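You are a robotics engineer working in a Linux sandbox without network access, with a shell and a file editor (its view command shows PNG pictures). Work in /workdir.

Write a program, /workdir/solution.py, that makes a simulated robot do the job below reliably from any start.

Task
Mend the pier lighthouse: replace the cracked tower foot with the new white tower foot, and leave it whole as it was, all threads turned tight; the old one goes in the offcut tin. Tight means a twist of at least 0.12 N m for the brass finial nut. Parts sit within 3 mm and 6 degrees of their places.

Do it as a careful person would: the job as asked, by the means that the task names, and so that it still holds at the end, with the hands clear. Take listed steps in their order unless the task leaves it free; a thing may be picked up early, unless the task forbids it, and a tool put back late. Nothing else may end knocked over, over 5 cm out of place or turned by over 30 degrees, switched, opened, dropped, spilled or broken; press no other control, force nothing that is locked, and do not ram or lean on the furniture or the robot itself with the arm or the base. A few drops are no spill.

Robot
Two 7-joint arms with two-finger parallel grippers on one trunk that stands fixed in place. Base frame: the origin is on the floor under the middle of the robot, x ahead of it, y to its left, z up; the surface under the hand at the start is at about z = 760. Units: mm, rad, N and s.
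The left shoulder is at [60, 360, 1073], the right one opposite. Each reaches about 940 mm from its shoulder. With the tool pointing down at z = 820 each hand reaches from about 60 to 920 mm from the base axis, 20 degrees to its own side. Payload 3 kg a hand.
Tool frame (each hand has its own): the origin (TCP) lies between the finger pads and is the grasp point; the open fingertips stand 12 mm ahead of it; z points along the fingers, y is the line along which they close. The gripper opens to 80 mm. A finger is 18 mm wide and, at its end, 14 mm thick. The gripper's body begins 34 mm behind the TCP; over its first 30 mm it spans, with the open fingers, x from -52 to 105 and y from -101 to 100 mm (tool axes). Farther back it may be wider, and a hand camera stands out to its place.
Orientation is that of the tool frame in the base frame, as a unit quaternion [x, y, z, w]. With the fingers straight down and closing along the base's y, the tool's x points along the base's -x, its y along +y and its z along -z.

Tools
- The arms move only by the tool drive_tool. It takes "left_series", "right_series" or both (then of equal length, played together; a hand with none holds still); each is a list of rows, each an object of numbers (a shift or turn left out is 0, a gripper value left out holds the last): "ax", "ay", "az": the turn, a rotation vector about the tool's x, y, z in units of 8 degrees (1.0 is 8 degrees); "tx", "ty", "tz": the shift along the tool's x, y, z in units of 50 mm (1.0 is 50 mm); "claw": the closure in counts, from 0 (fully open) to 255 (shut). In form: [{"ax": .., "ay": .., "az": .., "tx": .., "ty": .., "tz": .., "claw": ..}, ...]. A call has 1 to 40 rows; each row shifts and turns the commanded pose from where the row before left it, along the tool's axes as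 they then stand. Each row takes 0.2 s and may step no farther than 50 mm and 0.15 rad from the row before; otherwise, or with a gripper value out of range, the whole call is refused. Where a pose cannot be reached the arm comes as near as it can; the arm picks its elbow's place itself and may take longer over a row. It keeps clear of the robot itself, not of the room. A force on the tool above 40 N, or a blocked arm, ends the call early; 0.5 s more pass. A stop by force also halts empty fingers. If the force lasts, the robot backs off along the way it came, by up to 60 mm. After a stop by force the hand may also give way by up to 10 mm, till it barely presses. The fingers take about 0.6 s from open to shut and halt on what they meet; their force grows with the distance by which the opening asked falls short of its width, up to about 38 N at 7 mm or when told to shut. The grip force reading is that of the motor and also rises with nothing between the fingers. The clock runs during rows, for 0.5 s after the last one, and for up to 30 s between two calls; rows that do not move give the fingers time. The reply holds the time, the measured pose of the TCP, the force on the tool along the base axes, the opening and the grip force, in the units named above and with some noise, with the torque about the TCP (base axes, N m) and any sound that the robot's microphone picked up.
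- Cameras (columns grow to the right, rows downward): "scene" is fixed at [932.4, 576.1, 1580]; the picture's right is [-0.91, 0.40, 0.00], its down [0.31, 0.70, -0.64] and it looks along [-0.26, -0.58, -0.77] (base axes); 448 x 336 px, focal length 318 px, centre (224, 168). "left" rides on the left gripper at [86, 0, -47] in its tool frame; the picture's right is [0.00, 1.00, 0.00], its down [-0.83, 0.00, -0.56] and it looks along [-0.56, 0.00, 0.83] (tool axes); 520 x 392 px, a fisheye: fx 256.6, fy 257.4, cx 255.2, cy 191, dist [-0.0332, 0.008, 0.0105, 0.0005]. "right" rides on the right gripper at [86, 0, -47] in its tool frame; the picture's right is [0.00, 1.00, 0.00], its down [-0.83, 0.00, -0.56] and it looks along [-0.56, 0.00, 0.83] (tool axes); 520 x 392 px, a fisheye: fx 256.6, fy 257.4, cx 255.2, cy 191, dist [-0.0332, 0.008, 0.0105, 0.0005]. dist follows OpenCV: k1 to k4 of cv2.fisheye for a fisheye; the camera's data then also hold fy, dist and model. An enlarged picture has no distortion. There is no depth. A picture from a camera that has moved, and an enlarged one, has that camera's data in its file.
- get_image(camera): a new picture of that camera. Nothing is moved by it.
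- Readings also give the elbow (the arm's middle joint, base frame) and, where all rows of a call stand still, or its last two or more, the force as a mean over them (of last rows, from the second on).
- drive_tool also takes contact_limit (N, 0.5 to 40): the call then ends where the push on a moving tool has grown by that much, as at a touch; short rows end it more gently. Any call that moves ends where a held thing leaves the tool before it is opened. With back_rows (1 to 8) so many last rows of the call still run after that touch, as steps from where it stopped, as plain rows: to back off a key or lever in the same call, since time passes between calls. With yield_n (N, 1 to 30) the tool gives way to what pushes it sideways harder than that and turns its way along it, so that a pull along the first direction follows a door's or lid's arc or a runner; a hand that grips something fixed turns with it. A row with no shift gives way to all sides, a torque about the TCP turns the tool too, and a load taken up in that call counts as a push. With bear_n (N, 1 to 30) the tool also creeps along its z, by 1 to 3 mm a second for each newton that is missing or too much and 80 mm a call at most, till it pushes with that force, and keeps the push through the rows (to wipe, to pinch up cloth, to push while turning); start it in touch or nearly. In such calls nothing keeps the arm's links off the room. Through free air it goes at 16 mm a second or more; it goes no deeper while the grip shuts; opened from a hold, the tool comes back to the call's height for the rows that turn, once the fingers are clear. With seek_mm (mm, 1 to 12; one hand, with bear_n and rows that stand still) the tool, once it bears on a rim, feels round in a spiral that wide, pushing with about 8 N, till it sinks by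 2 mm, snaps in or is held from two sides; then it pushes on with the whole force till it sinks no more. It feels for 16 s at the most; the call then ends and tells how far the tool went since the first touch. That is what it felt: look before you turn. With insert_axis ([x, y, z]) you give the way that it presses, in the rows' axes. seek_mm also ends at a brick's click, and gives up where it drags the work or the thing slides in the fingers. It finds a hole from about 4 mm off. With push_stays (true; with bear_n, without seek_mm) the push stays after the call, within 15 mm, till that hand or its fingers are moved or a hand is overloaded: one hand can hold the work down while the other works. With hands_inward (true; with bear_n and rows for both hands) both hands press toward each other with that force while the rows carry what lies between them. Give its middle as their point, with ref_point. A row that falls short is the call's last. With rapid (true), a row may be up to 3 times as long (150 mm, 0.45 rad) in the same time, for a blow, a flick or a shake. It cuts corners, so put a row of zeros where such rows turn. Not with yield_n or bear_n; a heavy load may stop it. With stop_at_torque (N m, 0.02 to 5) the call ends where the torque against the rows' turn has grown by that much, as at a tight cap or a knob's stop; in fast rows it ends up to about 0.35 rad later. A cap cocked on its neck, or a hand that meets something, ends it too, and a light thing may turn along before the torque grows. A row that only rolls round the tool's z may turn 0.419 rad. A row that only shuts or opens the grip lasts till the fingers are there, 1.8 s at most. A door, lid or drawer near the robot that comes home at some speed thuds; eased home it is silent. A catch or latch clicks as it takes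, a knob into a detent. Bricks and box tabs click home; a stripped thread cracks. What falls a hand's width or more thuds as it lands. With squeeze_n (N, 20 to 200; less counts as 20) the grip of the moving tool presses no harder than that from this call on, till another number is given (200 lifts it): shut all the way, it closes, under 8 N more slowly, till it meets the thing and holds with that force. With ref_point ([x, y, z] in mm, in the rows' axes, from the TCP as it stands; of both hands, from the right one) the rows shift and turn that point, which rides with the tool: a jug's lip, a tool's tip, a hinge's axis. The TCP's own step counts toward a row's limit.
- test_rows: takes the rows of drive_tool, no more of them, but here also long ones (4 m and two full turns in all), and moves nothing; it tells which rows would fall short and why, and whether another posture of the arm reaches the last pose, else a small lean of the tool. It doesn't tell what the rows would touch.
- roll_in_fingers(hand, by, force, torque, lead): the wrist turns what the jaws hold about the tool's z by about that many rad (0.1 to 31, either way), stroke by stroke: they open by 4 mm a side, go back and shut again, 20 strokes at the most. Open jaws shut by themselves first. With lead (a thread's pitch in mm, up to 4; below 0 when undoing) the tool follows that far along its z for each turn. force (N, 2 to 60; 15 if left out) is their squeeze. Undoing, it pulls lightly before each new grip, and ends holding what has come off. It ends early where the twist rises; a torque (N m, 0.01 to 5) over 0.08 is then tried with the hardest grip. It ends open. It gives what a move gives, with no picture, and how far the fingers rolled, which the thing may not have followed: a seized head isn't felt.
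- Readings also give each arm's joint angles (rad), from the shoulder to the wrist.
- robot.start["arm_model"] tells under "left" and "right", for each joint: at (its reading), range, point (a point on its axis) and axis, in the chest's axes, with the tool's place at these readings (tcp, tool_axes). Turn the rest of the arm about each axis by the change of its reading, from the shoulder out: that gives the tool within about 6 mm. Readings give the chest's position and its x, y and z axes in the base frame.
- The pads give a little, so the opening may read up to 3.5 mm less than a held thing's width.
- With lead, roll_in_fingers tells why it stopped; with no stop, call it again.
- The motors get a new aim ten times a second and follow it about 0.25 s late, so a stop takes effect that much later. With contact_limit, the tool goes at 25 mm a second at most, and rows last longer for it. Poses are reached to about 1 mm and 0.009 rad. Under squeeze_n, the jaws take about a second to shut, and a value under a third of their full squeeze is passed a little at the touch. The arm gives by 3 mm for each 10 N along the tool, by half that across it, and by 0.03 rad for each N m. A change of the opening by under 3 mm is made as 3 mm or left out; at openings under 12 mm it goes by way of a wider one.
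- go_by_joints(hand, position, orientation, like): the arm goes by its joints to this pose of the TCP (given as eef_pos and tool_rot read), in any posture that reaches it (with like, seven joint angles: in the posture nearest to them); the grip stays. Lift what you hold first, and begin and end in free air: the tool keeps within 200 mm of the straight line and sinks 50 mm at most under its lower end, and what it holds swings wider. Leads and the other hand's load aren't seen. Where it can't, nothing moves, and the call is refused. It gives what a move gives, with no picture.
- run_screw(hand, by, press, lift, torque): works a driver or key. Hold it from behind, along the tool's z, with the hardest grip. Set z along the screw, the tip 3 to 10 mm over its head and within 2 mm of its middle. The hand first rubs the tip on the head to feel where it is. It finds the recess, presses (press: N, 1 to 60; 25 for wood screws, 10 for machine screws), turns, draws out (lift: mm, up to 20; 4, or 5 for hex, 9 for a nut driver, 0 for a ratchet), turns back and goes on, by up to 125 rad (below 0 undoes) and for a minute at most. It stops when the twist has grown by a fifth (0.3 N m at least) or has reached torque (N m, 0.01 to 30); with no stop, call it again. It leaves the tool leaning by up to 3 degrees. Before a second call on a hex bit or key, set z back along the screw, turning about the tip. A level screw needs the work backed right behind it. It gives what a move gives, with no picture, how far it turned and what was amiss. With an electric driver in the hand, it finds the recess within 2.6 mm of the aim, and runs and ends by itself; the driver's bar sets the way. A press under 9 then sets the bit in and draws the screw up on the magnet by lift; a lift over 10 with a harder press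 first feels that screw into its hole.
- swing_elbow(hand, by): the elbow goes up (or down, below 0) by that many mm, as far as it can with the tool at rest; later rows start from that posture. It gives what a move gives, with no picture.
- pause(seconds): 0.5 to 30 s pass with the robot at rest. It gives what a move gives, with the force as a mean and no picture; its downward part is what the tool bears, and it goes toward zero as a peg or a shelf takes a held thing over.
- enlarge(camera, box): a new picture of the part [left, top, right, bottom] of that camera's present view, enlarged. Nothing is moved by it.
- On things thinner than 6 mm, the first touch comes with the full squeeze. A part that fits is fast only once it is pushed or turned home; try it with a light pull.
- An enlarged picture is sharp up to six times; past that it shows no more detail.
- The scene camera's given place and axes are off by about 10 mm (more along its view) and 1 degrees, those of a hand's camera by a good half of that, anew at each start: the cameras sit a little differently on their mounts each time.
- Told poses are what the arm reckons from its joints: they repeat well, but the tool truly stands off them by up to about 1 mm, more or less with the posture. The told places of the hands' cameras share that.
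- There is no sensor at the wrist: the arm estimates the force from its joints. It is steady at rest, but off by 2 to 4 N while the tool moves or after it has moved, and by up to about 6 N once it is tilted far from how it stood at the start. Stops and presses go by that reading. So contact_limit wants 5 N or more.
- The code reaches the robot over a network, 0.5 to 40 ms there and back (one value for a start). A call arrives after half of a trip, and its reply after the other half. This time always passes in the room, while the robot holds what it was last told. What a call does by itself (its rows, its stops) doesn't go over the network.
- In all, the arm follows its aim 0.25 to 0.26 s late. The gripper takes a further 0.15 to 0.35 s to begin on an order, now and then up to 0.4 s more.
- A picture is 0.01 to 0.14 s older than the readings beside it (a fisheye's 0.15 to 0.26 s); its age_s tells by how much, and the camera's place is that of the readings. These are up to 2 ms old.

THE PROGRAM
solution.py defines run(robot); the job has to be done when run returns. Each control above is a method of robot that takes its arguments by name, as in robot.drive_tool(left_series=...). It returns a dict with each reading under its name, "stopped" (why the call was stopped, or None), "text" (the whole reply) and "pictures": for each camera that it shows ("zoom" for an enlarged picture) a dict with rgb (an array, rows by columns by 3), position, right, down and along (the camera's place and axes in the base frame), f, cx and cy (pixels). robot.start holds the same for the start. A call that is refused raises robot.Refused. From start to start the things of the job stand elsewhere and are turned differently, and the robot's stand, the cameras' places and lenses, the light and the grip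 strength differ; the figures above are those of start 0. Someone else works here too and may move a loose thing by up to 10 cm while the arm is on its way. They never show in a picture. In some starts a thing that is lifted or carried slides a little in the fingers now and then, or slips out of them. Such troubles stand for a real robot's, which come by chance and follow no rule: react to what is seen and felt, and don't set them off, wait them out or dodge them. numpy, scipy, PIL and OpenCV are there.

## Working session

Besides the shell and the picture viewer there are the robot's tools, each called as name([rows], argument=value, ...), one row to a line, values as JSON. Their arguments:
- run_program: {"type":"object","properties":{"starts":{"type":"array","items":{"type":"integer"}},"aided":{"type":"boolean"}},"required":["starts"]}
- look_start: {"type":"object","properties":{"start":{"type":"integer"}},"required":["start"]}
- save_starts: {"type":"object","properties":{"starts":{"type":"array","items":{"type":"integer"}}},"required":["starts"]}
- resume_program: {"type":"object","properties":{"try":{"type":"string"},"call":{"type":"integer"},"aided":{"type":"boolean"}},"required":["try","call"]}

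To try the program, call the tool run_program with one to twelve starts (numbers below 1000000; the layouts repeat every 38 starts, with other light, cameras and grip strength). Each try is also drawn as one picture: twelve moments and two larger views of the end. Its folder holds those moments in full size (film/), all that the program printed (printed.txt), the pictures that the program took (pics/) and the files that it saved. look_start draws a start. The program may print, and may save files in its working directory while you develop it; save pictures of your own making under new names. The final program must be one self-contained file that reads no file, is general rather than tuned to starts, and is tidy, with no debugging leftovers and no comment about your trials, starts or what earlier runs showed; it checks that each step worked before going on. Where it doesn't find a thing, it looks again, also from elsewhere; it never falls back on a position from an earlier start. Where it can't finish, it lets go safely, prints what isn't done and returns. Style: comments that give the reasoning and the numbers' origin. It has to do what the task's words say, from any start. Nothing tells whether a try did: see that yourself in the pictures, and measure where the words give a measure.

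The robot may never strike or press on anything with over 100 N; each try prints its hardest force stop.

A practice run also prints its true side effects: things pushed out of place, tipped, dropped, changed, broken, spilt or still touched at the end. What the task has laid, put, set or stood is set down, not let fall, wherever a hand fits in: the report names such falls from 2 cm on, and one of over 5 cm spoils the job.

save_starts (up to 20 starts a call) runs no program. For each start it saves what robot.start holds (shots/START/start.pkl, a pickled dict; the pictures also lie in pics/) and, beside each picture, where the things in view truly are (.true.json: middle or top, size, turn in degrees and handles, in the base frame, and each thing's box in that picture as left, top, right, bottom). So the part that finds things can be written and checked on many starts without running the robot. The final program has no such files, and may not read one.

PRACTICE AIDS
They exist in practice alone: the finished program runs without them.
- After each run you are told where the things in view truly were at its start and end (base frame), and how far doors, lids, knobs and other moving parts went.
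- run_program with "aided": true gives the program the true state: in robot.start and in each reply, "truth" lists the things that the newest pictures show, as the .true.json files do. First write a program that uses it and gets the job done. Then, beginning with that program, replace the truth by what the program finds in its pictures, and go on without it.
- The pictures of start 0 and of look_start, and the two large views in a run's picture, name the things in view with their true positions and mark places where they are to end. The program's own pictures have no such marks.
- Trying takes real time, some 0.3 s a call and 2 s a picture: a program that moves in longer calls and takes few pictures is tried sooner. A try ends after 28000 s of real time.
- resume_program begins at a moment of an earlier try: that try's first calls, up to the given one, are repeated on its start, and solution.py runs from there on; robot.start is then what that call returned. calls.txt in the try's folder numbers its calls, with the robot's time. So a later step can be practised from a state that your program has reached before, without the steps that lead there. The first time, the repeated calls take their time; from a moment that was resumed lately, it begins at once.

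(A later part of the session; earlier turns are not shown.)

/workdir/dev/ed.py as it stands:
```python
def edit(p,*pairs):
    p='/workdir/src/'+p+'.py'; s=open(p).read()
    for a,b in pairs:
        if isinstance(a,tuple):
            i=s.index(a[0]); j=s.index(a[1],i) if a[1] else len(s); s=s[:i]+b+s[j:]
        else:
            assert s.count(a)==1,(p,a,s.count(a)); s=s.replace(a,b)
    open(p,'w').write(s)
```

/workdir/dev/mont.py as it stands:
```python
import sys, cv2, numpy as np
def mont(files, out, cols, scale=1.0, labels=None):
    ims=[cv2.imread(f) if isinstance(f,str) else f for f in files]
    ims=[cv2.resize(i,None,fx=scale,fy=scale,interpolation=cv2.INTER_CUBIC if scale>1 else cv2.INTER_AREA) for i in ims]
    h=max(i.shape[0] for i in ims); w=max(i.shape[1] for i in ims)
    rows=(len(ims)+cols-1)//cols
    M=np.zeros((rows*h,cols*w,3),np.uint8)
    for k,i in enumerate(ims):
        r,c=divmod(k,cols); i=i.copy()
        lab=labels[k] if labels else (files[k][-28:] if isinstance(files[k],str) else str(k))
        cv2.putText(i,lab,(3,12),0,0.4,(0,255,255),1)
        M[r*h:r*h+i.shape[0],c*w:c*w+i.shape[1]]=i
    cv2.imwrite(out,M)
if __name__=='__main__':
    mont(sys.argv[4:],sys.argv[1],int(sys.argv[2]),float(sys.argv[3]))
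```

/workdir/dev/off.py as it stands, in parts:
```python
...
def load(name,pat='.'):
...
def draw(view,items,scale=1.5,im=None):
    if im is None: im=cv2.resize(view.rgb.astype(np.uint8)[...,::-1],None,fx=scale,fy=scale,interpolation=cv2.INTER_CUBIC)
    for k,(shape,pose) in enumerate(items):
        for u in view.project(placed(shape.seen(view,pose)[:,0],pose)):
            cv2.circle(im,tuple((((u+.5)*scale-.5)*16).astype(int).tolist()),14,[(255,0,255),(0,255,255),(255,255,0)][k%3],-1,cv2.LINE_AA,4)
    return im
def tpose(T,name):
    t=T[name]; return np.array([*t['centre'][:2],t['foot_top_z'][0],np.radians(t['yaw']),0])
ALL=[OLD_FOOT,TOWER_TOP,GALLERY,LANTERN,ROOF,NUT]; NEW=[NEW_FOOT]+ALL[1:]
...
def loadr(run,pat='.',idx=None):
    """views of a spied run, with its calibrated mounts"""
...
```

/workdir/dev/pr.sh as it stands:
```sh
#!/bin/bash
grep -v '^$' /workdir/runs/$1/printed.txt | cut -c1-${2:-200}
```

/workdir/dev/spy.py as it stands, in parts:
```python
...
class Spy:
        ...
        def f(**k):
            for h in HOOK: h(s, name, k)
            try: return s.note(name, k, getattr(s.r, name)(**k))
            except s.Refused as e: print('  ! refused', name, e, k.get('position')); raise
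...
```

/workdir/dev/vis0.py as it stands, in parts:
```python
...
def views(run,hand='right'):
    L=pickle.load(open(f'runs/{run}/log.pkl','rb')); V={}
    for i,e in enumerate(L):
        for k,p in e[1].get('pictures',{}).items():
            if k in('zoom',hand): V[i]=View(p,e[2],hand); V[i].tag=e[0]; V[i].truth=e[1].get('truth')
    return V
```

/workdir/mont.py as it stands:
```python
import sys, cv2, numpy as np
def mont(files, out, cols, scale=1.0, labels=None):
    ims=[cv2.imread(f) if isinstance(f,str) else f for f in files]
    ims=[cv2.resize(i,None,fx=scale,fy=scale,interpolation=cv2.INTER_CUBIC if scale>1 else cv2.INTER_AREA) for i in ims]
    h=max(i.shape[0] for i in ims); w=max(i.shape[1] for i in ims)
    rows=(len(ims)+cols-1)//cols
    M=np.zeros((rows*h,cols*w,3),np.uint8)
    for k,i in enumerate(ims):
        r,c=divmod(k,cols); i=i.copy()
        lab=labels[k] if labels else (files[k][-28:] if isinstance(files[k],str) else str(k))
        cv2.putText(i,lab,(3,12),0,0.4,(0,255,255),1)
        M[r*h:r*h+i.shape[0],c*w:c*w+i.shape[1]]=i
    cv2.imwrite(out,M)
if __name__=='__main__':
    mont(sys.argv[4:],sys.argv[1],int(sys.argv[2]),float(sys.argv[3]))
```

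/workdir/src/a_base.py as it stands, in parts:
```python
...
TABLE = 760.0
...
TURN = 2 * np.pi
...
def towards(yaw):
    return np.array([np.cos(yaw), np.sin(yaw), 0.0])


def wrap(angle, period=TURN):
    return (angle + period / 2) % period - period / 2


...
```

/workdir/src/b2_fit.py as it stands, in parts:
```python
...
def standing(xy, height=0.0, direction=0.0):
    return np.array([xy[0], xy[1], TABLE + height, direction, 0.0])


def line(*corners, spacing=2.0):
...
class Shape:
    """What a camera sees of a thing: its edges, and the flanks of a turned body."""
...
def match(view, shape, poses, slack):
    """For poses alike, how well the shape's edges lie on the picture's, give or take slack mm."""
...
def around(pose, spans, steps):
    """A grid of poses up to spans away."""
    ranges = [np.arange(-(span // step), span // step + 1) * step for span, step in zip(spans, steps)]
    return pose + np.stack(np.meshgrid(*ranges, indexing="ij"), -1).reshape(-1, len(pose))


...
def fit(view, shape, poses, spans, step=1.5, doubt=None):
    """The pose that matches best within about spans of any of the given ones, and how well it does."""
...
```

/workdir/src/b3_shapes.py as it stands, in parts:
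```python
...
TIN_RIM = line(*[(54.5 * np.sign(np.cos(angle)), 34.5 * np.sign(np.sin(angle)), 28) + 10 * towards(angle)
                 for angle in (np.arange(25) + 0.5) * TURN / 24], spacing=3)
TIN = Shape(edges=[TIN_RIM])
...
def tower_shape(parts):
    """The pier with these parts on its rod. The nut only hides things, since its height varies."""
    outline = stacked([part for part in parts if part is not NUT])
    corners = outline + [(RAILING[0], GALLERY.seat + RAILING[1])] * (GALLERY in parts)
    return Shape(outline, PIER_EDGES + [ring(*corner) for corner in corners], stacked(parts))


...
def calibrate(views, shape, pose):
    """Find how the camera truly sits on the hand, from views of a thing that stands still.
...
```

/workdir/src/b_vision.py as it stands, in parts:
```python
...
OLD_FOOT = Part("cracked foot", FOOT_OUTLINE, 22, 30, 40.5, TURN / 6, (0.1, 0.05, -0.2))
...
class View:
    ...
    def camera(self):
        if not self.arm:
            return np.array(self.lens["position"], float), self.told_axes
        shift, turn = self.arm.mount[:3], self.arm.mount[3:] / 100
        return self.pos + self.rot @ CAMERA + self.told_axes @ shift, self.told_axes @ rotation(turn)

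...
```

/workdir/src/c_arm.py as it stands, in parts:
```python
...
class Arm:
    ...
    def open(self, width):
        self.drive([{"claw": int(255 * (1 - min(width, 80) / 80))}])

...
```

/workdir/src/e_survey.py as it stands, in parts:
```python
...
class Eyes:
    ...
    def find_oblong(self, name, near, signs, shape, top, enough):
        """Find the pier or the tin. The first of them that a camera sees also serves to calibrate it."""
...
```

run_program(starts=[100,101,102,107,113,114,0,17], aided=true)

```text
start 100: the program ran to its end; ended at 813 s after 641 calls; force stops 0; side effects: none; picture: runs/019_start100/film.png
truly, at the start (base frame, mm): model pier middle [613.0, -81.0, 832.0], turned -33.0 degrees; white tower foot middle [628.0, 22.0, 778.0], turned -71.0 degrees; red tower top middle [613.0, -81.0, 833.0], turned -33.0 degrees; black gallery middle [613.0, -81.0, 856.0], turned -33.0 degrees; yellow lantern middle [613.0, -81.0, 869.0], turned -33.0 degrees; green roof middle [613.0, -81.0, 888.0], turned -33.0 degrees; brass finial nut middle [613.0, -81.0, 906.0], turned -33.0 degrees; cracked tower foot middle [613.0, -81.0, 800.0], turned -33.0 degrees; offcut tin top [700.0, -560.0, 761.0], turned -90.0 degrees; frigate hull middle [630.0, 190.0, 769.0], turned -93.0 degrees; destroyer hull middle [700.0, 200.0, 769.0], turned -78.0 degrees; tug hull middle [785.0, 200.0, 770.0], turned -85.0 degrees; cork sanding block middle [640.0, -400.0, 772.0], turned -82.0 degrees; kitchen scale tare button middle [784.0, 375.0, 779.0], slid to -0.0 (shut 0.0, open 2.0); dusting brush middle [615.0, -570.0, 776.0], turned -87.0 degrees; tiny wide delta jet middle [950.0, 60.0, 768.0], turned -90.0 degrees
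truly, at the end (base frame, mm): model pier middle [614.0, -81.0, 832.0], turned -41.0 degrees; white tower foot middle [614.0, -81.0, 800.0], turned 139.0 degrees; red tower top middle [614.0, -81.0, 833.0], turned -54.0 degrees; black gallery middle [614.0, -80.0, 856.0], turned -41.0 degrees; yellow lantern middle [614.0, -80.0, 869.0], turned -41.0 degrees; green roof middle [614.0, -80.0, 888.0], turned -45.0 degrees; brass finial nut middle [614.0, -81.0, 906.0], turned -47.0 degrees; cracked tower foot middle [700.0, -560.0, 782.0], turned 157.0 degrees; offcut tin top [700.0, -560.0, 761.0], turned -90.0 degrees; cork sanding block middle [640.0, -400.0, 772.0], turned -82.0 degrees; blue detail brush middle [655.0, 419.0, 763.0], turned -93.0 degrees; dusting brush middle [615.0, -570.0, 776.0], turned -87.0 degrees; red paint brush middle [695.0, 429.0, 763.0], turned -86.0 degrees
truly, parts that move: kitchen scale tare button slides from 0 (shut) to 2 (open) mm: -0 at the start, -0 to -0 on the way, -0 at the end; middle table drawer slides from 0 (shut) to 310 (open) mm: 0 at the start, 0 to 0 on the way, 0 at the end; booklet cover turns from 0 (shut) to 180 (open) degrees: -0 at the start, -0 to -0 on the way, -0 at the end; dial turns from 0 (shut) to 355 (open) degrees: 0 at the start, 0 to 0 on the way, 0 at the end; left table drawer slides from 0 (shut) to 310 (open) mm: 0 at the start, 0 to 0 on the way, 0 at the end; right table drawer slides from 0 (shut) to 310 (open) mm: 0 at the start, 0 to 0 on the way, 0 at the end
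 -81. 760. -32.   0.]
438 625.1 at put_on/take/pick/grasp/approach:finial nut [ 500. -160.  774.] 1 j4 2.43
448 637.1 at put_on/thread/approach:finial nut [615. -81. 910.] -15 j4 1.92
450 637.8 held finial nut [-0.57  0.07  1.33] tilt 0.6 (1) score 0.63
(4.6 5) (3.9 4) (3.3 3) (2.7 3) (1.9 2) (1.5 1) (0.8 1) (0.1 0) (0.0 0) 638 808.2 ON finial nut [ 0.  0.  0. -6.  0.] mod -6 pier [614. -81. 760. -41.   0.]
The lighthouse is mended and the cracked foot is in the tin.
641 812.5 cpu 62.099918484

start 101: the program ran to its end; ended at 748 s after 543 calls; force stops 0; side effects: none; picture: runs/019_start101/film.png
truly, at the start (base frame, mm): model pier middle [432.0, -187.0, 832.0], turned -128.0 degrees; white tower foot middle [581.0, -99.0, 778.0], turned -116.0 degrees; red tower top middle [432.0, -187.0, 833.0], turned -128.0 degrees; black gallery middle [432.0, -187.0, 856.0], turned -128.0 degrees; yellow lantern middle [432.0, -187.0, 869.0], turned -128.0 degrees; green roof middle [432.0, -187.0, 888.0], turned -128.0 degrees; brass finial nut middle [432.0, -187.0, 906.0], turned -128.0 degrees; cracked tower foot middle [432.0, -187.0, 800.0], turned -128.0 degrees; offcut tin top [650.0, -610.0, 761.0], turned -90.0 degrees; tiny jet middle [590.0, -278.0, 764.0], turned -90.0 degrees; spare runner middle [590.0, -280.0, 762.0], turned -90.0 degrees; frigate hull middle [580.0, 140.0, 769.0], turned -93.0 degrees; destroyer hull middle [650.0, 150.0, 769.0], turned -78.0 degrees; middle table drawer middle [467.0, -80.0, 654.0], slid to 0.0 (shut 0.0, open 310.0); cork sanding block middle [590.0, -450.0, 772.0], turned -82.0 degrees
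truly, at the end (base frame, mm): model pier middle [437.0, -192.0, 832.0], turned -134.0 degrees; white tower foot middle [437.0, -192.0, 800.0], turned -133.0 degrees; red tower top middle [436.0, -192.0, 833.0], turned -74.0 degrees; black gallery middle [436.0, -192.0, 856.0], turned -112.0 degrees; yellow lantern middle [436.0, -192.0, 869.0], turned -135.0 degrees; green roof middle [436.0, -192.0, 888.0], turned -73.0 degrees; brass finial nut middle [437.0, -192.0, 906.0], turned -154.0 degrees; cracked tower foot middle [648.0, -620.0, 782.0], turned -26.0 degrees; offcut tin top [650.0, -610.0, 761.0], turned -90.0 degrees; cork sanding block middle [590.0, -450.0, 772.0], turned -82.0 degrees; blue detail brush middle [605.0, 369.0, 763.0], turned -93.0 degrees; tiny jet middle [590.0, -278.0, 764.0], turned -90.0 degrees; spare runner middle [590.0, -280.0, 762.0], turned -90.0 degrees; red paint brush middle [645.0, 379.0, 763.0], turned -86.0 degrees; dusting brush middle [565.0, -620.0, 776.0], turned -87.0 degrees
truly, parts that move: middle table drawer slides from 0 (shut) to 310 (open) mm: 0 at the start, 0 to 0 on the way, 0 at the end; right table drawer slides from 0 (shut) to 310 (open) mm: 0 at the start, 0 to 0 on the way, 0 at the end; dial turns from 0 (shut) to 355 (open) degrees: 0 at the start, 0 to 0 on the way, 0 at the end
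 760.   57.    0.]
415 601.2 at put_on/take/pick/grasp/approach:finial nut [460. -40. 774.] 60 j4 2.34
425 613.3 at put_on/thread/approach:finial nut [ 438. -188.  910.] 78 j4 2.66
427 614.1 held finial nut [-0.87  0.17 -0.61] tilt -1.5 (0) score 0.59
(5.0 5) (4.5 4) (3.7 3) (3.2 3) (2.4 2) (2.0 1) (1.5 1) (0.5 0) 540 744.5 ON finial nut [  0.   0.   0. -20.   0.] mod -2 pier [ 436. -192.  760.   47.    0.]
The lighthouse is mended and the cracked foot is in the tin.
543 748.1 cpu 50.427218628

start 102: the program ran to its end; ended at 726 s after 533 calls; force stops 0; side effects: none; picture: runs/019_start102/film.png
truly, at the start (base frame, mm): model pier middle [663.0, -142.0, 832.0], turned -48.0 degrees; white tower foot middle [534.0, -14.0, 778.0], turned -83.0 degrees; red tower top middle [663.0, -142.0, 833.0], turned -48.0 degrees; black gallery middle [663.0, -142.0, 856.0], turned -48.0 degrees; yellow lantern middle [663.0, -142.0, 869.0], turned -48.0 degrees; green roof middle [663.0, -142.0, 888.0], turned -48.0 degrees; brass finial nut middle [663.0, -142.0, 906.0], turned -48.0 degrees; cracked tower foot middle [663.0, -142.0, 800.0], turned -48.0 degrees; offcut tin top [600.0, -610.0, 761.0], turned -90.0 degrees; frigate hull middle [530.0, 140.0, 769.0], turned -93.0 degrees; destroyer hull middle [600.0, 150.0, 769.0], turned -78.0 degrees; tug hull middle [685.0, 150.0, 770.0], turned -85.0 degrees; cork sanding block middle [540.0, -450.0, 772.0], turned -82.0 degrees; tiny jet middle [540.0, -278.0, 764.0], turned -90.0 degrees; spare runner middle [540.0, -280.0, 762.0], turned -90.0 degrees
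truly, at the end (base frame, mm): model pier middle [660.0, -140.0, 832.0], turned -54.0 degrees; white tower foot middle [660.0, -139.0, 800.0], turned -53.0 degrees; red tower top middle [660.0, -139.0, 833.0], turned -53.0 degrees; black gallery middle [660.0, -139.0, 856.0], turned -54.0 degrees; yellow lantern middle [659.0, -139.0, 869.0], turned -55.0 degrees; green roof middle [659.0, -139.0, 888.0], turned -55.0 degrees; brass finial nut middle [660.0, -140.0, 906.0], turned -48.0 degrees; cracked tower foot middle [600.0, -610.0, 782.0], turned -24.0 degrees; offcut tin top [600.0, -610.0, 761.0], turned -90.0 degrees; cork sanding block middle [540.0, -450.0, 772.0], turned -82.0 degrees; blue detail brush middle [555.0, 369.0, 763.0], turned -93.0 degrees; red paint brush middle [595.0, 379.0, 763.0], turned -86.0 degrees; tiny jet middle [540.0, -278.0, 764.0], turned -90.0 degrees; spare runner middle [540.0, -280.0, 762.0], turned -90.0 degrees; dusting brush middle [515.0, -620.0, 776.0], turned -87.0 degrees; offcut tin middle [600.0, -610.0, 774.0], turned -96.0 degrees
truly, parts that move: kitchen scale tare button slides from 0 (shut) to 2 (open) mm: -0 at the start, -0 to -0 on the way, -0 at the end; booklet cover turns from 0 (shut) to 180 (open) degrees: -0 at the start, -0 to -0 on the way, -0 at the end; dial turns from 0 (shut) to 355 (open) degrees: 0 at the start, 0 to 0 on the way, 0 at the end
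3. -140.  760.  -48.    0.]
408 582.4 at put_on/take/pick/grasp/approach:finial nut [701.  -0. 774.] -44 j4 1.36
418 594.2 at put_on/thread/approach:finial nut [ 663. -140.  910.] -30 j4 1.85
420 594.9 held finial nut [-1.4  -0.14  0.61] tilt -0.8 (1) score 0.71
(5.3 5) (4.6 4) (4.1 3) (3.4 3) (2.7 2) (2.2 1) (1.4 1) (0.7 0) 530 720.6 ON finial nut [0. 0. 0. 6. 0.] mod 6 pier [ 660. -138.  760.  -53.    0.]
The lighthouse is mended and the cracked foot is in the tin.
533 725.6 cpu 50.705618854

start 107: the program ran to its end; ended at 721 s after 538 calls; force stops 0; side effects: none; picture: runs/019_start107/film.png
truly, at the start (base frame, mm): model pier middle [457.0, -148.0, 832.0], turned -49.0 degrees; white tower foot middle [531.0, -59.0, 778.0], turned -100.0 degrees; red tower top middle [457.0, -148.0, 833.0], turned -49.0 degrees; black gallery middle [457.0, -148.0, 856.0], turned -49.0 degrees; yellow lantern middle [457.0, -148.0, 869.0], turned -49.0 degrees; green roof middle [457.0, -148.0, 888.0], turned -49.0 degrees; brass finial nut middle [456.0, -148.0, 906.0], turned -49.0 degrees; cracked tower foot middle [457.0, -148.0, 800.0], turned -49.0 degrees; offcut tin top [600.0, -660.0, 761.0], turned -90.0 degrees; frigate hull middle [530.0, 90.0, 769.0], turned -93.0 degrees; destroyer hull middle [600.0, 100.0, 769.0], turned -78.0 degrees; tug hull middle [685.0, 100.0, 770.0], turned -85.0 degrees; cork sanding block middle [540.0, -500.0, 772.0], turned -82.0 degrees; tiny wide delta jet middle [850.0, -40.0, 768.0], turned -90.0 degrees; aircraft sprue middle [874.0, -94.0, 778.0], turned -90.0 degrees; tiny folded-wing radar plane middle [855.0, -147.0, 772.0], turned -90.0 degrees
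truly, at the end (base frame, mm): model pier middle [454.0, -146.0, 832.0], turned -56.0 degrees; white tower foot middle [454.0, -147.0, 800.0], turned -176.0 degrees; red tower top middle [455.0, -147.0, 833.0], turned -103.0 degrees; black gallery middle [455.0, -147.0, 856.0], turned -80.0 degrees; yellow lantern middle [455.0, -147.0, 869.0], turned -54.0 degrees; green roof middle [454.0, -147.0, 888.0], turned -54.0 degrees; brass finial nut middle [454.0, -146.0, 906.0], turned -39.0 degrees; cracked tower foot middle [598.0, -661.0, 782.0], turned -26.0 degrees; offcut tin top [600.0, -660.0, 761.0], turned -90.0 degrees; cork sanding block middle [540.0, -500.0, 772.0], turned -82.0 degrees; tiny jet middle [540.0, -328.0, 764.0], turned -90.0 degrees; spare runner middle [540.0, -330.0, 762.0], turned -90.0 degrees; blue detail brush middle [555.0, 319.0, 763.0], turned -93.0 degrees; red paint brush middle [595.0, 329.0, 763.0], turned -86.0 degrees; dusting brush middle [515.0, -670.0, 776.0], turned -87.0 degrees; offcut tin middle [600.0, -660.0, 774.0], turned -96.0 degrees
truly, parts that move: middle table drawer slides from 0 (shut) to 310 (open) mm: 0 at the start, 0 to 0 on the way, 0 at the end; right table drawer slides from 0 (shut) to 310 (open) mm: 0 at the start, 0 to 0 on the way, 0 at the end; booklet cover turns from 0 (shut) to 180 (open) degrees: -0 at the start, -0 to -0 on the way, -0 at the end; dial turns from 0 (shut) to 355 (open) degrees: 0 at the start, 0 to 0 on the way, 0 at the end
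8.  760.  -48.    0.]
408 575.7 at put_on/take/pick/grasp/approach:finial nut [361.   0. 774.] -15 j4 2.48
418 588.7 at put_on/thread/approach:finial nut [ 456. -148.  910.] -15 j4 2.55
420 589.4 held finial nut [-1.91 -0.11  2.94] tilt -0.4 (0) score 0.63
(4.8 5) (4.7 4) (4.3 3) (3.7 3) (2.6 2) (2.0 1) (1.4 1) (1.0 0) 535 717.4 ON finial nut [ 0.  0.  0. 17.  0.] mod -1 pier [ 454. -147.  760.  -55.    0.]
The lighthouse is mended and the cracked foot is in the tin.
538 721.2 cpu 51.174198073

start 113: the program ran to its end; ended at 570 s after 421 calls; force stops 0; side effects: none; picture: runs/019_start113/film.png
truly, at the start (base frame, mm): model pier middle [801.0, -138.0, 832.0], turned 152.0 degrees; white tower foot middle [946.0, -214.0, 778.0], turned 113.0 degrees; red tower top middle [801.0, -138.0, 833.0], turned 152.0 degrees; black gallery middle [801.0, -138.0, 856.0], turned 152.0 degrees; yellow lantern middle [801.0, -138.0, 869.0], turned 152.0 degrees; green roof middle [801.0, -138.0, 888.0], turned 152.0 degrees; brass finial nut middle [801.0, -138.0, 906.0], turned 152.0 degrees; cracked tower foot middle [801.0, -138.0, 800.0], turned 152.0 degrees; offcut tin top [850.0, 310.0, 761.0], turned 90.0 degrees; tiny mid-size delta jet middle [555.0, -309.0, 786.0], turned 90.0 degrees; tiny swept-wing attack jet middle [555.0, -278.0, 786.0], turned 89.0 degrees; model aircraft carrier middle [464.0, -204.0, 856.0], turned 90.0 degrees; model submarine middle [481.0, -15.0, 859.0], turned 93.0 degrees; tiny wide-winged bomber middle [552.0, -220.0, 788.0], turned 90.0 degrees; aircraft sprue middle [576.0, -256.0, 778.0], turned 90.0 degrees; ship nameplate middle [534.0, -207.0, 786.0], turned 90.0 degrees
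truly, at the end (base frame, mm): model pier middle [801.0, -138.0, 832.0], turned 152.0 degrees; white tower foot middle [946.0, -214.0, 778.0], turned 113.0 degrees; red tower top middle [801.0, -138.0, 833.0], turned 152.0 degrees; black gallery middle [801.0, -138.0, 856.0], turned 152.0 degrees; yellow lantern middle [801.0, -138.0, 869.0], turned 152.0 degrees; green roof middle [801.0, -138.0, 888.0], turned 152.0 degrees; brass finial nut middle [801.0, -138.0, 906.0], turned 152.0 degrees; cracked tower foot middle [801.0, -138.0, 800.0], turned 152.0 degrees; offcut tin top [850.0, 310.0, 761.0], turned 90.0 degrees; offcut tin middle [850.0, 310.0, 774.0], turned 84.0 degrees; dusting brush middle [935.0, 320.0, 776.0], turned 93.0 degrees; cork sanding block middle [910.0, 150.0, 772.0], turned 98.0 degrees; microfibre cloth middle [847.0, 493.0, 763.0], its own corners [[940.0, 395.0, 763.0], [946.0, 580.0, 763.0], [760.0, 587.0, 763.0], [754.0, 401.0, 763.0]], 100% lying open; weighing tray middle [698.0, 480.0, 767.0], turned 90.0 degrees; dial middle [580.0, 410.0, 808.0], turned to 0.0 degrees (shut 0.0, open 355.0); kitchen timer middle [580.0, 410.0, 777.0], turned 90.0 degrees
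truly, parts that move: dial turns from 0 (shut) to 355 (open) degrees: 0 at the start, 0 to 0 on the way, 0 at the end
long [856. 310. 724. -96.   0.] 0.69
Trying again: the pictures for calibrating the left camera disagree.
Stopped: the step kept going wrong. Not done: find the things, take off the finial nut, take off the roof, take off the lantern, take off the gallery, take off the red tower top, put the cracked foot in the tin, put on the new foot, put on the red tower top, put on the gallery, put on the lantern, put on the roof, put on the finial nut, take the hands away.
421 570.0 cpu 175.00767831099998

start 114: the program ran to its end; ended at 565 s after 421 calls; force stops 0; side effects: none; picture: runs/019_start114/film.png
truly, at the start (base frame, mm): model pier middle [761.0, -169.0, 832.0], turned 135.0 degrees; white tower foot middle [915.0, -247.0, 778.0], turned 110.0 degrees; red tower top middle [761.0, -169.0, 833.0], turned 135.0 degrees; black gallery middle [761.0, -169.0, 856.0], turned 135.0 degrees; yellow lantern middle [761.0, -169.0, 869.0], turned 135.0 degrees; green roof middle [761.0, -169.0, 888.0], turned 135.0 degrees; brass finial nut middle [761.0, -169.0, 906.0], turned 135.0 degrees; cracked tower foot middle [761.0, -169.0, 800.0], turned 135.0 degrees; offcut tin top [850.0, 310.0, 761.0], turned 90.0 degrees; tiny mid-size delta jet middle [555.0, -309.0, 786.0], turned 90.0 degrees; tiny swept-wing attack jet middle [556.0, -278.0, 786.0], turned 89.0 degrees; model submarine middle [481.0, -15.0, 859.0], turned 93.0 degrees; tiny wide delta jet middle [601.0, -310.0, 768.0], turned 90.0 degrees; aircraft sprue middle [576.0, -256.0, 778.0], turned 90.0 degrees; tiny wide-winged bomber middle [553.0,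 -220.0, 788.0], turned 90.0 degrees; tiny short-winged fighter middle [602.0, -273.0, 768.0], turned 90.0 degrees
truly, at the end (base frame, mm): model pier middle [761.0, -169.0, 832.0], turned 135.0 degrees; white tower foot middle [915.0, -247.0, 778.0], turned 110.0 degrees; red tower top middle [761.0, -169.0, 833.0], turned 135.0 degrees; black gallery middle [761.0, -169.0, 856.0], turned 135.0 degrees; yellow lantern middle [761.0, -169.0, 869.0], turned 135.0 degrees; green roof middle [761.0, -169.0, 888.0], turned 135.0 degrees; brass finial nut middle [761.0, -169.0, 906.0], turned 135.0 degrees; cracked tower foot middle [761.0, -169.0, 800.0], turned 135.0 degrees; offcut tin top [850.0, 310.0, 761.0], turned 90.0 degrees; offcut tin middle [850.0, 310.0, 774.0], turned 84.0 degrees; dusting brush middle [935.0, 320.0, 776.0], turned 93.0 degrees; cork sanding block middle [910.0, 150.0, 772.0], turned 98.0 degrees; microfibre cloth middle [847.0, 493.0, 763.0], its own corners [[940.0, 395.0, 763.0], [946.0, 581.0, 763.0], [760.0, 587.0, 763.0], [754.0, 402.0, 763.0]], 100% lying open; weighing tray middle [698.0, 480.0, 767.0], turned 90.0 degrees; dial middle [580.0, 410.0, 808.0], turned to 0.0 degrees (shut 0.0, open 355.0); kitchen timer middle [580.0, 410.0, 777.0], turned 90.0 degrees
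truly, parts that move: dial turns from 0 (shut) to 355 (open) degrees: 0 at the start, 0 to 0 on the way, 0 at the end
long [855. 317. 715. -95.   0.] 0.66
Trying again: the pictures for calibrating the left camera disagree.
Stopped: the step kept going wrong. Not done: find the things, take off the finial nut, take off the roof, take off the lantern, take off the gallery, take off the red tower top, put the cracked foot in the tin, put on the new foot, put on the red tower top, put on the gallery, put on the lantern, put on the roof, put on the finial nut, take the hands away.
421 565.0 cpu 174.87527540699998

start 0: the program ran to its end; ended at 555 s after 421 calls; force stops 0; side effects: none; picture: runs/019_start0/film.png
truly, at the start (base frame, mm): model pier middle [761.0, -169.0, 832.0], turned 135.0 degrees; white tower foot middle [915.0, -247.0, 778.0], turned 110.0 degrees; red tower top middle [761.0, -169.0, 833.0], turned 135.0 degrees; black gallery middle [761.0, -169.0, 856.0], turned 135.0 degrees; yellow lantern middle [761.0, -169.0, 869.0], turned 135.0 degrees; green roof middle [761.0, -169.0, 888.0], turned 135.0 degrees; brass finial nut middle [761.0, -169.0, 906.0], turned 135.0 degrees; cracked tower foot middle [761.0, -169.0, 800.0], turned 135.0 degrees; offcut tin top [850.0, 310.0, 761.0], turned 90.0 degrees; tiny mid-size delta jet middle [555.0, -309.0, 786.0], turned 90.0 degrees; tiny swept-wing attack jet middle [555.0, -278.0, 786.0], turned 89.0 degrees; tiny wide-winged bomber middle [552.0, -220.0, 788.0], turned 90.0 degrees; aircraft sprue middle [576.0, -256.0, 778.0], turned 90.0 degrees; model aircraft carrier middle [464.0, -204.0, 856.0], turned 90.0 degrees; tiny wide delta jet middle [600.0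, -310.0, 768.0], turned 90.0 degrees; ship nameplate middle [534.0, -207.0, 786.0], turned 90.0 degrees
truly, at the end (base frame, mm): model pier middle [761.0, -169.0, 832.0], turned 135.0 degrees; white tower foot middle [915.0, -247.0, 778.0], turned 110.0 degrees; red tower top middle [761.0, -169.0, 833.0], turned 135.0 degrees; black gallery middle [761.0, -169.0, 856.0], turned 135.0 degrees; yellow lantern middle [761.0, -169.0, 869.0], turned 135.0 degrees; green roof middle [761.0, -169.0, 888.0], turned 135.0 degrees; brass finial nut middle [761.0, -169.0, 906.0], turned 135.0 degrees; cracked tower foot middle [761.0, -169.0, 800.0], turned 135.0 degrees; offcut tin top [850.0, 310.0, 761.0], turned 90.0 degrees; offcut tin middle [850.0, 310.0, 774.0], turned 84.0 degrees; dusting brush middle [935.0, 320.0, 776.0], turned 93.0 degrees; cork sanding block middle [910.0, 150.0, 772.0], turned 98.0 degrees; microfibre cloth middle [847.0, 493.0, 763.0], its own corners [[940.0, 395.0, 763.0], [946.0, 580.0, 763.0], [760.0, 587.0, 763.0], [754.0, 401.0, 763.0]], 100% lying open; weighing tray middle [698.0, 480.0, 767.0], turned 90.0 degrees; dial middle [580.0, 410.0, 808.0], turned to 0.0 degrees (shut 0.0, open 355.0); kitchen timer middle [580.0, 410.0, 777.0], turned 90.0 degrees
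truly, parts that move: dial turns from 0 (shut) to 355 (open) degrees: 0 at the start, 0 to 0 on the way, 0 at the end
long [858. 305. 718. -95.   0.] 0.67
Trying again: the pictures for calibrating the left camera disagree.
Stopped: the step kept going wrong. Not done: find the things, take off the finial nut, take off the roof, take off the lantern, take off the gallery, take off the red tower top, put the cracked foot in the tin, put on the new foot, put on the red tower top, put on the gallery, put on the lantern, put on the roof, put on the finial nut, take the hands away.
421 555.4 cpu 174.98074135599998

start 17: the program ran to its end; ended at 552 s after 421 calls; force stops 0; side effects: none; picture: runs/019_start17/film.png
truly, at the start (base frame, mm): model pier middle [787.0, -186.0, 832.0], turned 145.0 degrees; white tower foot middle [925.0, -277.0, 778.0], turned 105.0 degrees; red tower top middle [787.0, -186.0, 833.0], turned 145.0 degrees; black gallery middle [787.0, -186.0, 856.0], turned 145.0 degrees; yellow lantern middle [787.0, -186.0, 869.0], turned 145.0 degrees; green roof middle [787.0, -186.0, 888.0], turned 145.0 degrees; brass finial nut middle [787.0, -186.0, 906.0], turned 145.0 degrees; cracked tower foot middle [787.0, -186.0, 800.0], turned 145.0 degrees; offcut tin top [850.0, 310.0, 761.0], turned 90.0 degrees; model aircraft carrier middle [465.0, -204.0, 856.0], turned 90.0 degrees; tiny mid-size delta jet middle [555.0, -309.0, 786.0], turned 90.0 degrees; tiny swept-wing attack jet middle [556.0, -278.0, 786.0], turned 89.0 degrees; wooden display base middle [450.0, -219.0, 775.0], turned 90.0 degrees; tiny wide-winged bomber middle [553.0, -220.0, 788.0], turned 90.0 degrees; ship nameplate middle [534.0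, -206.0, 786.0], turned 90.0 degrees; tiny radar housing middle [557.0, -321.0, 767.0], turned 90.0 degrees
truly, at the end (base frame, mm): model pier middle [787.0, -186.0, 832.0], turned 145.0 degrees; white tower foot middle [925.0, -277.0, 778.0], turned 105.0 degrees; red tower top middle [787.0, -186.0, 833.0], turned 145.0 degrees; black gallery middle [787.0, -186.0, 856.0], turned 145.0 degrees; yellow lantern middle [787.0, -186.0, 869.0], turned 145.0 degrees; green roof middle [787.0, -186.0, 888.0], turned 145.0 degrees; brass finial nut middle [787.0, -186.0, 906.0], turned 145.0 degrees; cracked tower foot middle [787.0, -186.0, 800.0], turned 145.0 degrees; offcut tin top [850.0, 310.0, 761.0], turned 90.0 degrees; offcut tin middle [850.0, 310.0, 774.0], turned 84.0 degrees; dusting brush middle [935.0, 320.0, 776.0], turned 93.0 degrees; cork sanding block middle [910.0, 150.0, 772.0], turned 98.0 degrees; microfibre cloth middle [847.0, 493.0, 763.0], its own corners [[940.0, 395.0, 763.0], [946.0, 581.0, 763.0], [760.0, 587.0, 763.0], [754.0, 402.0, 763.0]], 100% lying open; weighing tray middle [698.0, 480.0, 767.0], turned 90.0 degrees; dial middle [580.0, 410.0, 808.0], turned to 0.0 degrees (shut 0.0, open 355.0); kitchen timer middle [580.0, 410.0, 777.0], turned 90.0 degrees
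truly, parts that move: dial turns from 0 (shut) to 355 (open) degrees: 0 at the start, 0 to 0 on the way, 0 at the end
nd_oblong [845. 309. 731. -96.   0.] 0.60
Trying again: the pictures for calibrating the left camera disagree.
Stopped: the step kept going wrong. Not done: find the things, take off the finial nut, take off the roof, take off the lantern, take off the gallery, take off the red tower top, put the cracked foot in the tin, put on the new foot, put on the red tower top, put on the gallery, put on the lantern, put on the roof, put on the finial nut, take the hands away.
421 551.8 cpu 175.887301498
```

```bash
cd /workdir/dev && export OMP_NUM_THREADS=1 OPENBLAS_NUM_THREADS=1 && ./pr.sh 019_start0 | head -8; cat > c1.py <<'E'
from off import *
V=[v for v in loadr('019_start0','find_tin')][:6]
ims=[]
for v in V:
    p=tpose(v.T,'offcut tin'); p[2]=TABLE
    print(v.i,v.tag,v.pos,v.T['offcut tin'])
    ims.append(cv2.resize(draw(v,[(TIN,p)],1),(420,420)))
mont(ims,'v/a.png',3)
E
python3 c1.py
```

```text
 10  16.1   fit find_oblong [ 767. -166.  751.  -45.    0.] 0.59
 28  36.0 calibrated right [ 0.36  2.97 -8.4   0.72 -1.03  0.6 ] [ 761.32 -168.93  760.    -45.07    0.  ]
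 39  55.1   fit find_oblong [857. 306. 718. -95.   0.] 0.67
Trying again: the pictures for calibrating the left camera disagree.
 69  99.2   fit find_oblong [ 762. -169.  760.  -45.    0.] 0.62
 79 109.9   fit find_oblong [857. 305. 718. -95.   0.] 0.66
Trying again: the pictures for calibrating the left camera disagree.
109 153.5   fit find_oblong [ 761. -169.  760.  -45.    0.] 0.61
37 survey/survey/find_tin/find_oblong/likely_places/look_over: [ 748.2  302.4 1028.5] {'name': 'offcut tin', 'centre': [850.0, 310.0, 774.0], 'size': [130.0, 90.0, 28.0], 'yaw': 84.0, 'tilt': 0, 'foot_top_z': [760.0, 788.0]}
39 survey/survey/find_tin/find_oblong: [ 748.2  302.4 1028.5] {'name': 'offcut tin', 'centre': [850.0, 310.0, 774.0], 'size': [130.0, 90.0, 28.0], 'yaw': 84.0, 'tilt': 0, 'foot_top_z': [760.0, 788.0]}
46 survey/survey/find_tin/find_oblong/calibrate_on: [857.7 304.9 919.9] {'name': 'offcut tin', 'centre': [850.0, 310.0, 774.0], 'size': [130.0, 90.0, 28.0], 'yaw': 84.0, 'tilt': 0, 'foot_top_z': [760.0, 788.0]}
50 survey/survey/find_tin/find_oblong/calibrate_on: [857.2 305.8 865.4] {'name': 'offcut tin', 'centre': [850.0, 310.0, 774.0], 'size': [130.0, 90.0, 28.0], 'yaw': 84.0, 'tilt': 0, 'foot_top_z': [760.0, 788.0]}
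54 survey/survey/find_tin/find_oblong/calibrate_on: [857.4 305.5 919.8] {'name': 'offcut tin', 'centre': [850.0, 310.0, 774.0], 'size': [130.0, 90.0, 28.0], 'yaw': 84.0, 'tilt': 0, 'foot_top_z': [760.0, 788.0]}
58 survey/survey/find_tin/find_oblong/calibrate_on: [857.4 305.3 864.6] {'name': 'offcut tin', 'centre': [850.0, 310.0, 774.0], 'size': [130.0, 90.0, 28.0], 'yaw': 84.0, 'tilt': 0, 'foot_top_z': [760.0, 788.0]}
```

View /workdir/v/a.png

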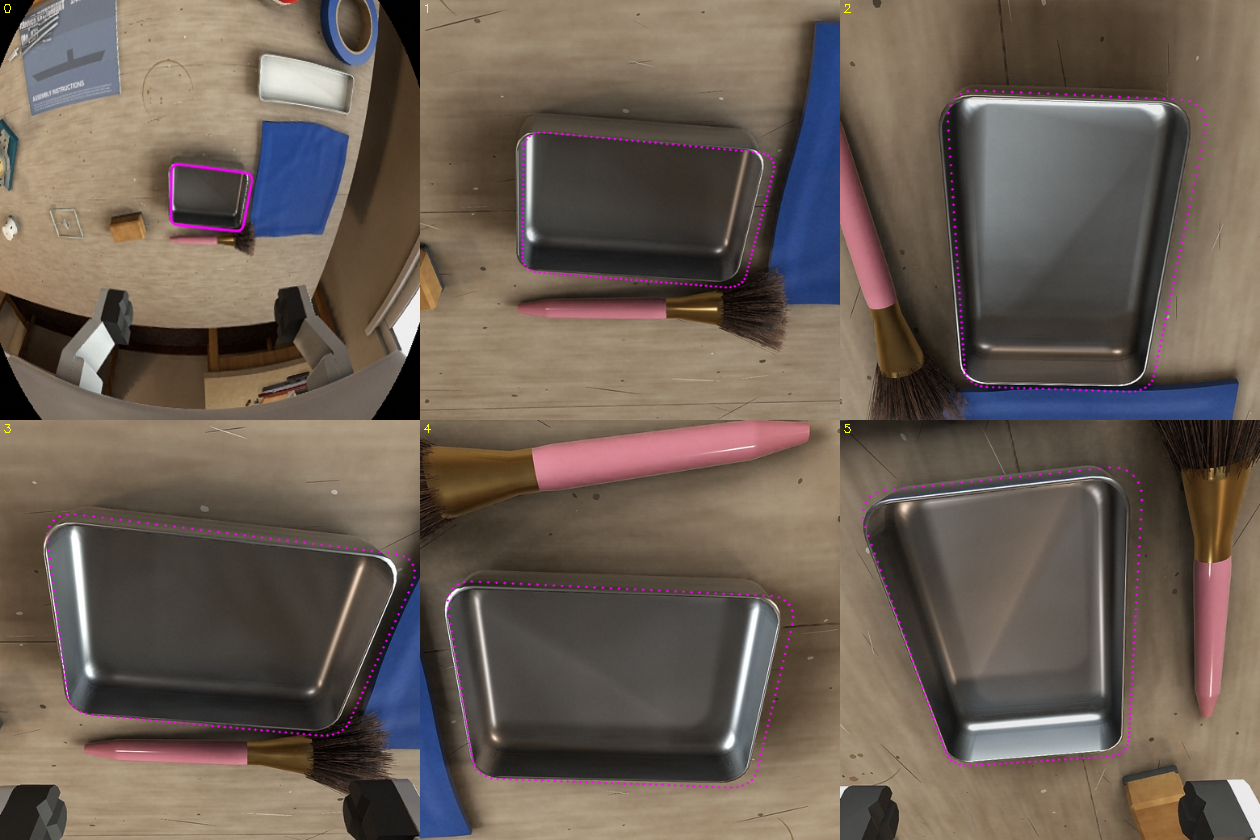

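```bash
cd /workdir/dev && export OMP_NUM_THREADS=1 OPENBLAS_NUM_THREADS=1 && python3 - <<'E'
import pickle,numpy as np
np.set_printoptions(precision=1,suppress=True)
M=np.array(list(pickle.load(open('/workdir/data/mounts10.pkl','rb')).values())); print(M.std(0),abs(M).max(0))
from ed import edit
edit('b3_shapes',(('    for span, step in ((33, 3)','    for slack in (3, 1)'),'''    step, total = 3, 0
    shifts = around(np.zeros(5), (15, 15, 27, 21, 21), [step] * 5)      # three of the camera, two of the thing
    for view in views:
        scores = match(view, shape, around(pose, (36, 36, 36, 0, 0), [step] * 5), 0.7 * step).reshape(25, 25, 25)
        seeming = shifts[:, 3:] @ np.eye(2, 3) - shifts[:, :3] @ view.camera()[1].T
        total += map_coordinates(scores, (seeming.T + 36) / step, order=1)
    best = shifts[total.argmax()]
    views[0].arm.mount[:3], pose = best[:3], pose + [*best[3:], 0, 0, 0]
'''))
edit('a_base',('import grey_closing','import grey_closing, map_coordinates'))
E
cat > c2.py <<'E'
from off import *
for run in ['019_start%d'%s for s in (0,17,113,114,100,101,102,107)]:
    F=pickle.load(open('/workdir/runs/%s/fits.pkl'%run,'rb'))
    for what,shape,name,n in (('find_tin',TIN,'offcut tin',2),('find_tower',tower_shape(ALL),'model pier',1)):
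        V=[v for v in loadr(run,what+'/find_oblong(/calibrate_on)?:')]
        for k in [k for k in range(1,len(V)) if 'calib' in V[k].tag and 'calib' not in V[k-1].tag][:n]:
            W=V[k-1:k+4]; old=W[0].arm.mount; W[0].arm.mount=np.zeros(6); p=[f[3] for f in F if f[0]==W[0].i][0]; t=time.time()
            q,s=calibrate(W,shape,standing(p,0,p[3])); e=q-tpose(W[-1].T,name)
            print(run,name,(p-q)[:3],W[0].arm.mount,e[:2],'%.1f %.2f'%(np.degrees(wrap(e[3],np.pi)),s),abs(old-W[0].arm.mount).max().round(2),round(time.time()-t,1))
E
python3 c2.py
```

```text
[3.5 3.7 8.7 0.6 0.7 0.6] [ 6.5  5.9 23.7  1.2  1.2  1.3]
019_start0 offcut tin [  7.73  -3.35 -41.9 ] [  3.28  15.48 -30.34  -0.14   1.34  -9.71] [-0.31 -1.14] 6.3 0.47 30.34 1.7
019_start0 offcut tin [  7.66  -2.72 -42.01] [  0.6   15.21 -29.47  -0.22   1.34  -3.49] [-0.24 -1.84] 2.9 0.38 6.22 1.8
019_start0 model pier [ 5.41  2.87 -8.95] [ 0.36  2.97 -8.4   0.72 -1.03  0.6 ] [0.32 0.07] -0.1 0.61 0.0 7.1
019_start17 offcut tin [ -5.94  -1.2  -27.56] [-6.92  4.45 12.02 -0.07  2.32 -1.62] [0.18 0.36] 1.3 0.63 12.02 1.6
019_start17 offcut tin [ -5.63  -1.39 -27.58] [-6.76  4.56 11.96  0.03  2.37 -2.27] [0.09 0.36] 1.7 0.57 0.65 1.7
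019_start17 model pier [-3.02  5.22  3.53] [-5.9   0.09  5.18 -0.19  0.19 -0.56] [-0.37  0.63] -0.3 0.58 0.0 7.2
019_start113 offcut tin [  5.26   1.64 -35.36] [  2.42  20.59 -29.72   1.58  -1.26   1.9 ] [ 0.21 -2.21] -1.2 0.35 29.72 1.9
019_start113 offcut tin [  5.84   1.64 -35.39] [ -1.59  20.74 -28.41   2.    -0.77   7.41] [ 0.09 -2.17] -4.1 0.44 5.5 1.8
019_start113 model pier [ 1.94 -5.49  2.81] [ 5.68 -1.38  3.23  0.58 -0.09 -0.09] [0.38 0.14] -0.3 0.60 0.0 7.3
019_start114 offcut tin [  7.45   8.02 -45.52] [-10.34  19.32 -27.4    1.65   0.42  10.46] [-2.87 -1.41] -4.7 0.37 27.4 1.9
019_start114 offcut tin [  7.46   8.37 -45.08] [ -9.99  21.21 -27.59   2.23   0.57   8.08] [-2.65 -1.66] -3.4 0.33 2.38 1.9
019_start114 model pier [-3.32 -1.04  0.2 ] [ 0.47  4.39  3.23  0.62  0.14 -0.76] [-0.75  0.99] 0.1 0.52 0.0 7.3
019_start100 model pier [ 3.29  9.4  -9.96] [-6.72  4.42 -7.24  0.34 -0.81 -0.17] [ 0.63 -0.13] 0.3 0.51 0.0 7.4
019_start101 model pier [-19.36  -2.64  17.63] [ 2.41  3.16 23.64 -1.21  0.2  -0.06] [0.31 0.01] 0.6 0.53 0.0 7.4
019_start102 model pier [ 3.2  -0.72 -4.58] [ 1.05  0.63 -2.36  0.11 -0.14 -1.52] [-0.5   1.31] -0.0 0.49 0.0 7.1
019_start107 model pier [ 7.21  3.62 -2.31] [-6.15 -2.37 -4.18  0.77  0.91 -0.37] [-1.33  0.06] 0.9 0.55 0.0 6.5
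```

```bash
cd /workdir/dev && export OMP_NUM_THREADS=1 OPENBLAS_NUM_THREADS=1 && cat > c3.py <<'E'
from off import *
V=[]
for run in ['019_start%d'%s for s in (100,101,102,107)]:
    V+=[v for v in loadr(run,'(find_tin/find_oblong|^discard):')]
W=[v for v in loadr('019_start17','find_tin/find_oblong/calib')][:4]; W[0].arm.mount=np.array([-6.92,4.45,12.02,-0.07,2.32,-1.62])
def rr(inset,z): return line(*[(54.5 * np.sign(np.cos(angle)), 34.5 * np.sign(np.sin(angle)), z) + (10-inset) * towards(angle) for angle in (np.arange(25) + 0.5) * TURN / 24], spacing=3)
for VV in (V,W):
  P=[]
  for v in VV:
    p=tpose(v.T,'offcut tin'); p[2]=TABLE; P.append(fit(v,TIN,p,(3,3,0,.05,0))[0])
  for z in (0,1,2,3,27,28):
    print(z,np.array([np.mean([match(v,Shape(edges=[rr(i,z)]),p[None],0.3)[0] for v,p in zip(VV,P)]) for i in np.arange(-1,7,.5)]))
E
python3 c3.py
```

```text
0 [0.24 0.31 0.36 0.37 0.37 0.34 0.24 0.14 0.14 0.21 0.25 0.24 0.23 0.28 0.31 0.3 ]
1 [0.23 0.28 0.32 0.38 0.44 0.38 0.25 0.15 0.14 0.18 0.22 0.22 0.2  0.24 0.31 0.33]
2 [0.22 0.24 0.3  0.41 0.44 0.37 0.27 0.2  0.15 0.16 0.2  0.21 0.19 0.21 0.28 0.33]
3 [0.19 0.21 0.31 0.4  0.39 0.36 0.31 0.25 0.18 0.15 0.18 0.21 0.19 0.2  0.25 0.3 ]
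27 [0.41 0.65 0.66 0.47 0.29 0.19 0.1  0.06 0.05 0.06 0.09 0.13 0.15 0.15 0.15 0.18]
28 [0.26 0.52 0.75 0.61 0.32 0.21 0.14 0.08 0.05 0.05 0.07 0.11 0.14 0.15 0.14 0.16]
0 [0.25 0.35 0.39 0.41 0.34 0.29 0.28 0.28 0.27 0.29 0.32 0.34 0.28 0.21 0.2  0.22]
1 [0.24 0.34 0.38 0.4  0.34 0.31 0.28 0.25 0.25 0.28 0.33 0.35 0.3  0.23 0.21 0.24]
2 [0.25 0.34 0.36 0.36 0.34 0.35 0.31 0.23 0.2  0.24 0.33 0.36 0.32 0.27 0.24 0.25]
3 [0.25 0.34 0.33 0.33 0.34 0.37 0.34 0.26 0.18 0.19 0.27 0.32 0.33 0.32 0.29 0.27]
27 [0.48 0.63 0.63 0.43 0.28 0.18 0.11 0.09 0.08 0.1  0.12 0.12 0.09 0.09 0.09 0.11]
28 [0.28 0.48 0.77 0.57 0.36 0.29 0.18 0.1  0.09 0.1  0.12 0.12 0.09 0.08 0.08 0.09]
```

```bash
cd /workdir/dev && export OMP_NUM_THREADS=1 OPENBLAS_NUM_THREADS=1 && python3 - <<'E'
from ed import edit
edit('b3_shapes',('TIN = Shape(edges=[TIN_RIM])','TIN = Shape(edges=[TIN_RIM, TIN_RIM * (0.98, 0.98, 0.05)])     # its rim and its floor'))
E
sed -i "s/,('find_tower',tower_shape(ALL),'model pier',1))/,)/; s/'offcut tin',2/'offcut tin',3/" c2.py; python3 c2.py; cat > c4.py <<'E'
from off import *
for run in ['019_start%d'%s for s in (0,17,113,114,100,101,102,107)]:
    V=loadr(run,'find_tin/find_oblong:')[:1]+loadr(run,'^discard:')
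    for v in V:
        t=tpose(v.T,'offcut tin'); raw=not v.arm.mount.any(); v.held=OLD_FOOT if 'discard' in v.tag else None
        p,s=fit(v,TIN,[standing(t+5,0,k) for k in np.arange(-3,3)*np.pi/6],(27,27,27*raw,.26,0),4.5); print(run,v.tag[-12:],(p-t)[:3],round(s,2))
E
python3 c4.py
```

```text
019_start0 offcut tin [  7.13  -4.23 -41.9 ] [ 0.69 -0.66 -6.22 -0.72  1.06 -1.2 ] [ 0.29 -0.25] 1.6 0.45 6.22 3.0
019_start0 offcut tin [  7.18  -4.25 -42.01] [ 0.67 -0.69 -6.02 -0.72  1.05 -0.76] [ 0.24 -0.31] 1.4 0.48 0.44 2.9
019_start0 offcut tin [  7.16  -4.38 -42.25] [ 0.52 -0.68 -6.18 -0.78  1.18 -1.71] [ 0.2  -0.35] 1.9 0.49 0.95 2.8
019_start17 offcut tin [ -6.05  -1.2  -27.56] [-6.75  4.55 11.99 -0.05  2.27 -1.56] [0.28 0.36] 1.3 0.47 11.99 2.8
019_start17 offcut tin [ -5.68  -1.31 -27.58] [-6.06  4.93 11.68  0.16  2.19 -2.48] [0.14 0.27] 2.0 0.48 0.92 3.3
019_start17 offcut tin [ -6.28  -1.09 -27.29] [-5.19  4.68 11.33 -0.06  1.84 -2.43] [0.46 0.24] 1.7 0.47 0.88 3.2
019_start113 offcut tin [  5.12  -0.04 -35.36] [ 0.2   0.96 -1.08  0.36  0.25 -2.54] [ 0.35 -0.52] 1.5 0.45 2.54 3.3
019_start113 offcut tin [  5.51  -0.09 -35.39] [ 0.1   1.49 -1.4   0.52  0.36 -3.12] [ 0.42 -0.44] 1.9 0.41 0.58 3.0
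019_start113 offcut tin [  5.66  -0.25 -35.35] [-0.35  0.94 -1.04  0.39  0.53 -3.19] [ 0.13 -0.33] 1.9 0.42 0.55 3.1
019_start114 offcut tin [  4.27   6.14 -45.52] [-2.91  2.57 -1.4  -0.49 -0.89 -2.38] [0.3  0.47] 1.5 0.46 2.91 3.2
019_start114 offcut tin [  4.46   6.3  -45.08] [-2.28  2.97 -1.18 -0.31 -1.17 -1.99] [0.36 0.41] 1.3 0.49 0.62 3.2
019_start114 offcut tin [  4.62   6.48 -45.32] [-2.    2.78 -1.12 -0.33 -1.27 -1.99] [0.49 0.47] 1.3 0.49 0.28 3.3
019_start0 find_oblong: [ 3.24 -4.6  -7.9 ] 0.73
019_start17 find_oblong: [-9.82 -0.45  6.55] 0.69
019_start113 find_oblong: [ 1.58 -0.76 -1.52] 0.76
019_start114 find_oblong: [-1.85  7.41 -4.35] 0.62
019_start100 find_oblong: [0.73 0.33 0.  ] 0.63
019_start100 cracked foot [-0.68  0.26  0.  ] 0.72
019_start101 find_oblong: [0.52 1.3  0.  ] 0.67
019_start101 cracked foot [-0.91  0.03  0.  ] 0.74
019_start102 find_oblong: [0.62 1.39 0.  ] 0.7
019_start102 cracked foot [4.38 0.93 0.  ] 0.57
019_start107 find_oblong: [-0.02  1.34  0.  ] 0.69
019_start107 cracked foot [6.03 9.56 0.  ] 0.54
```

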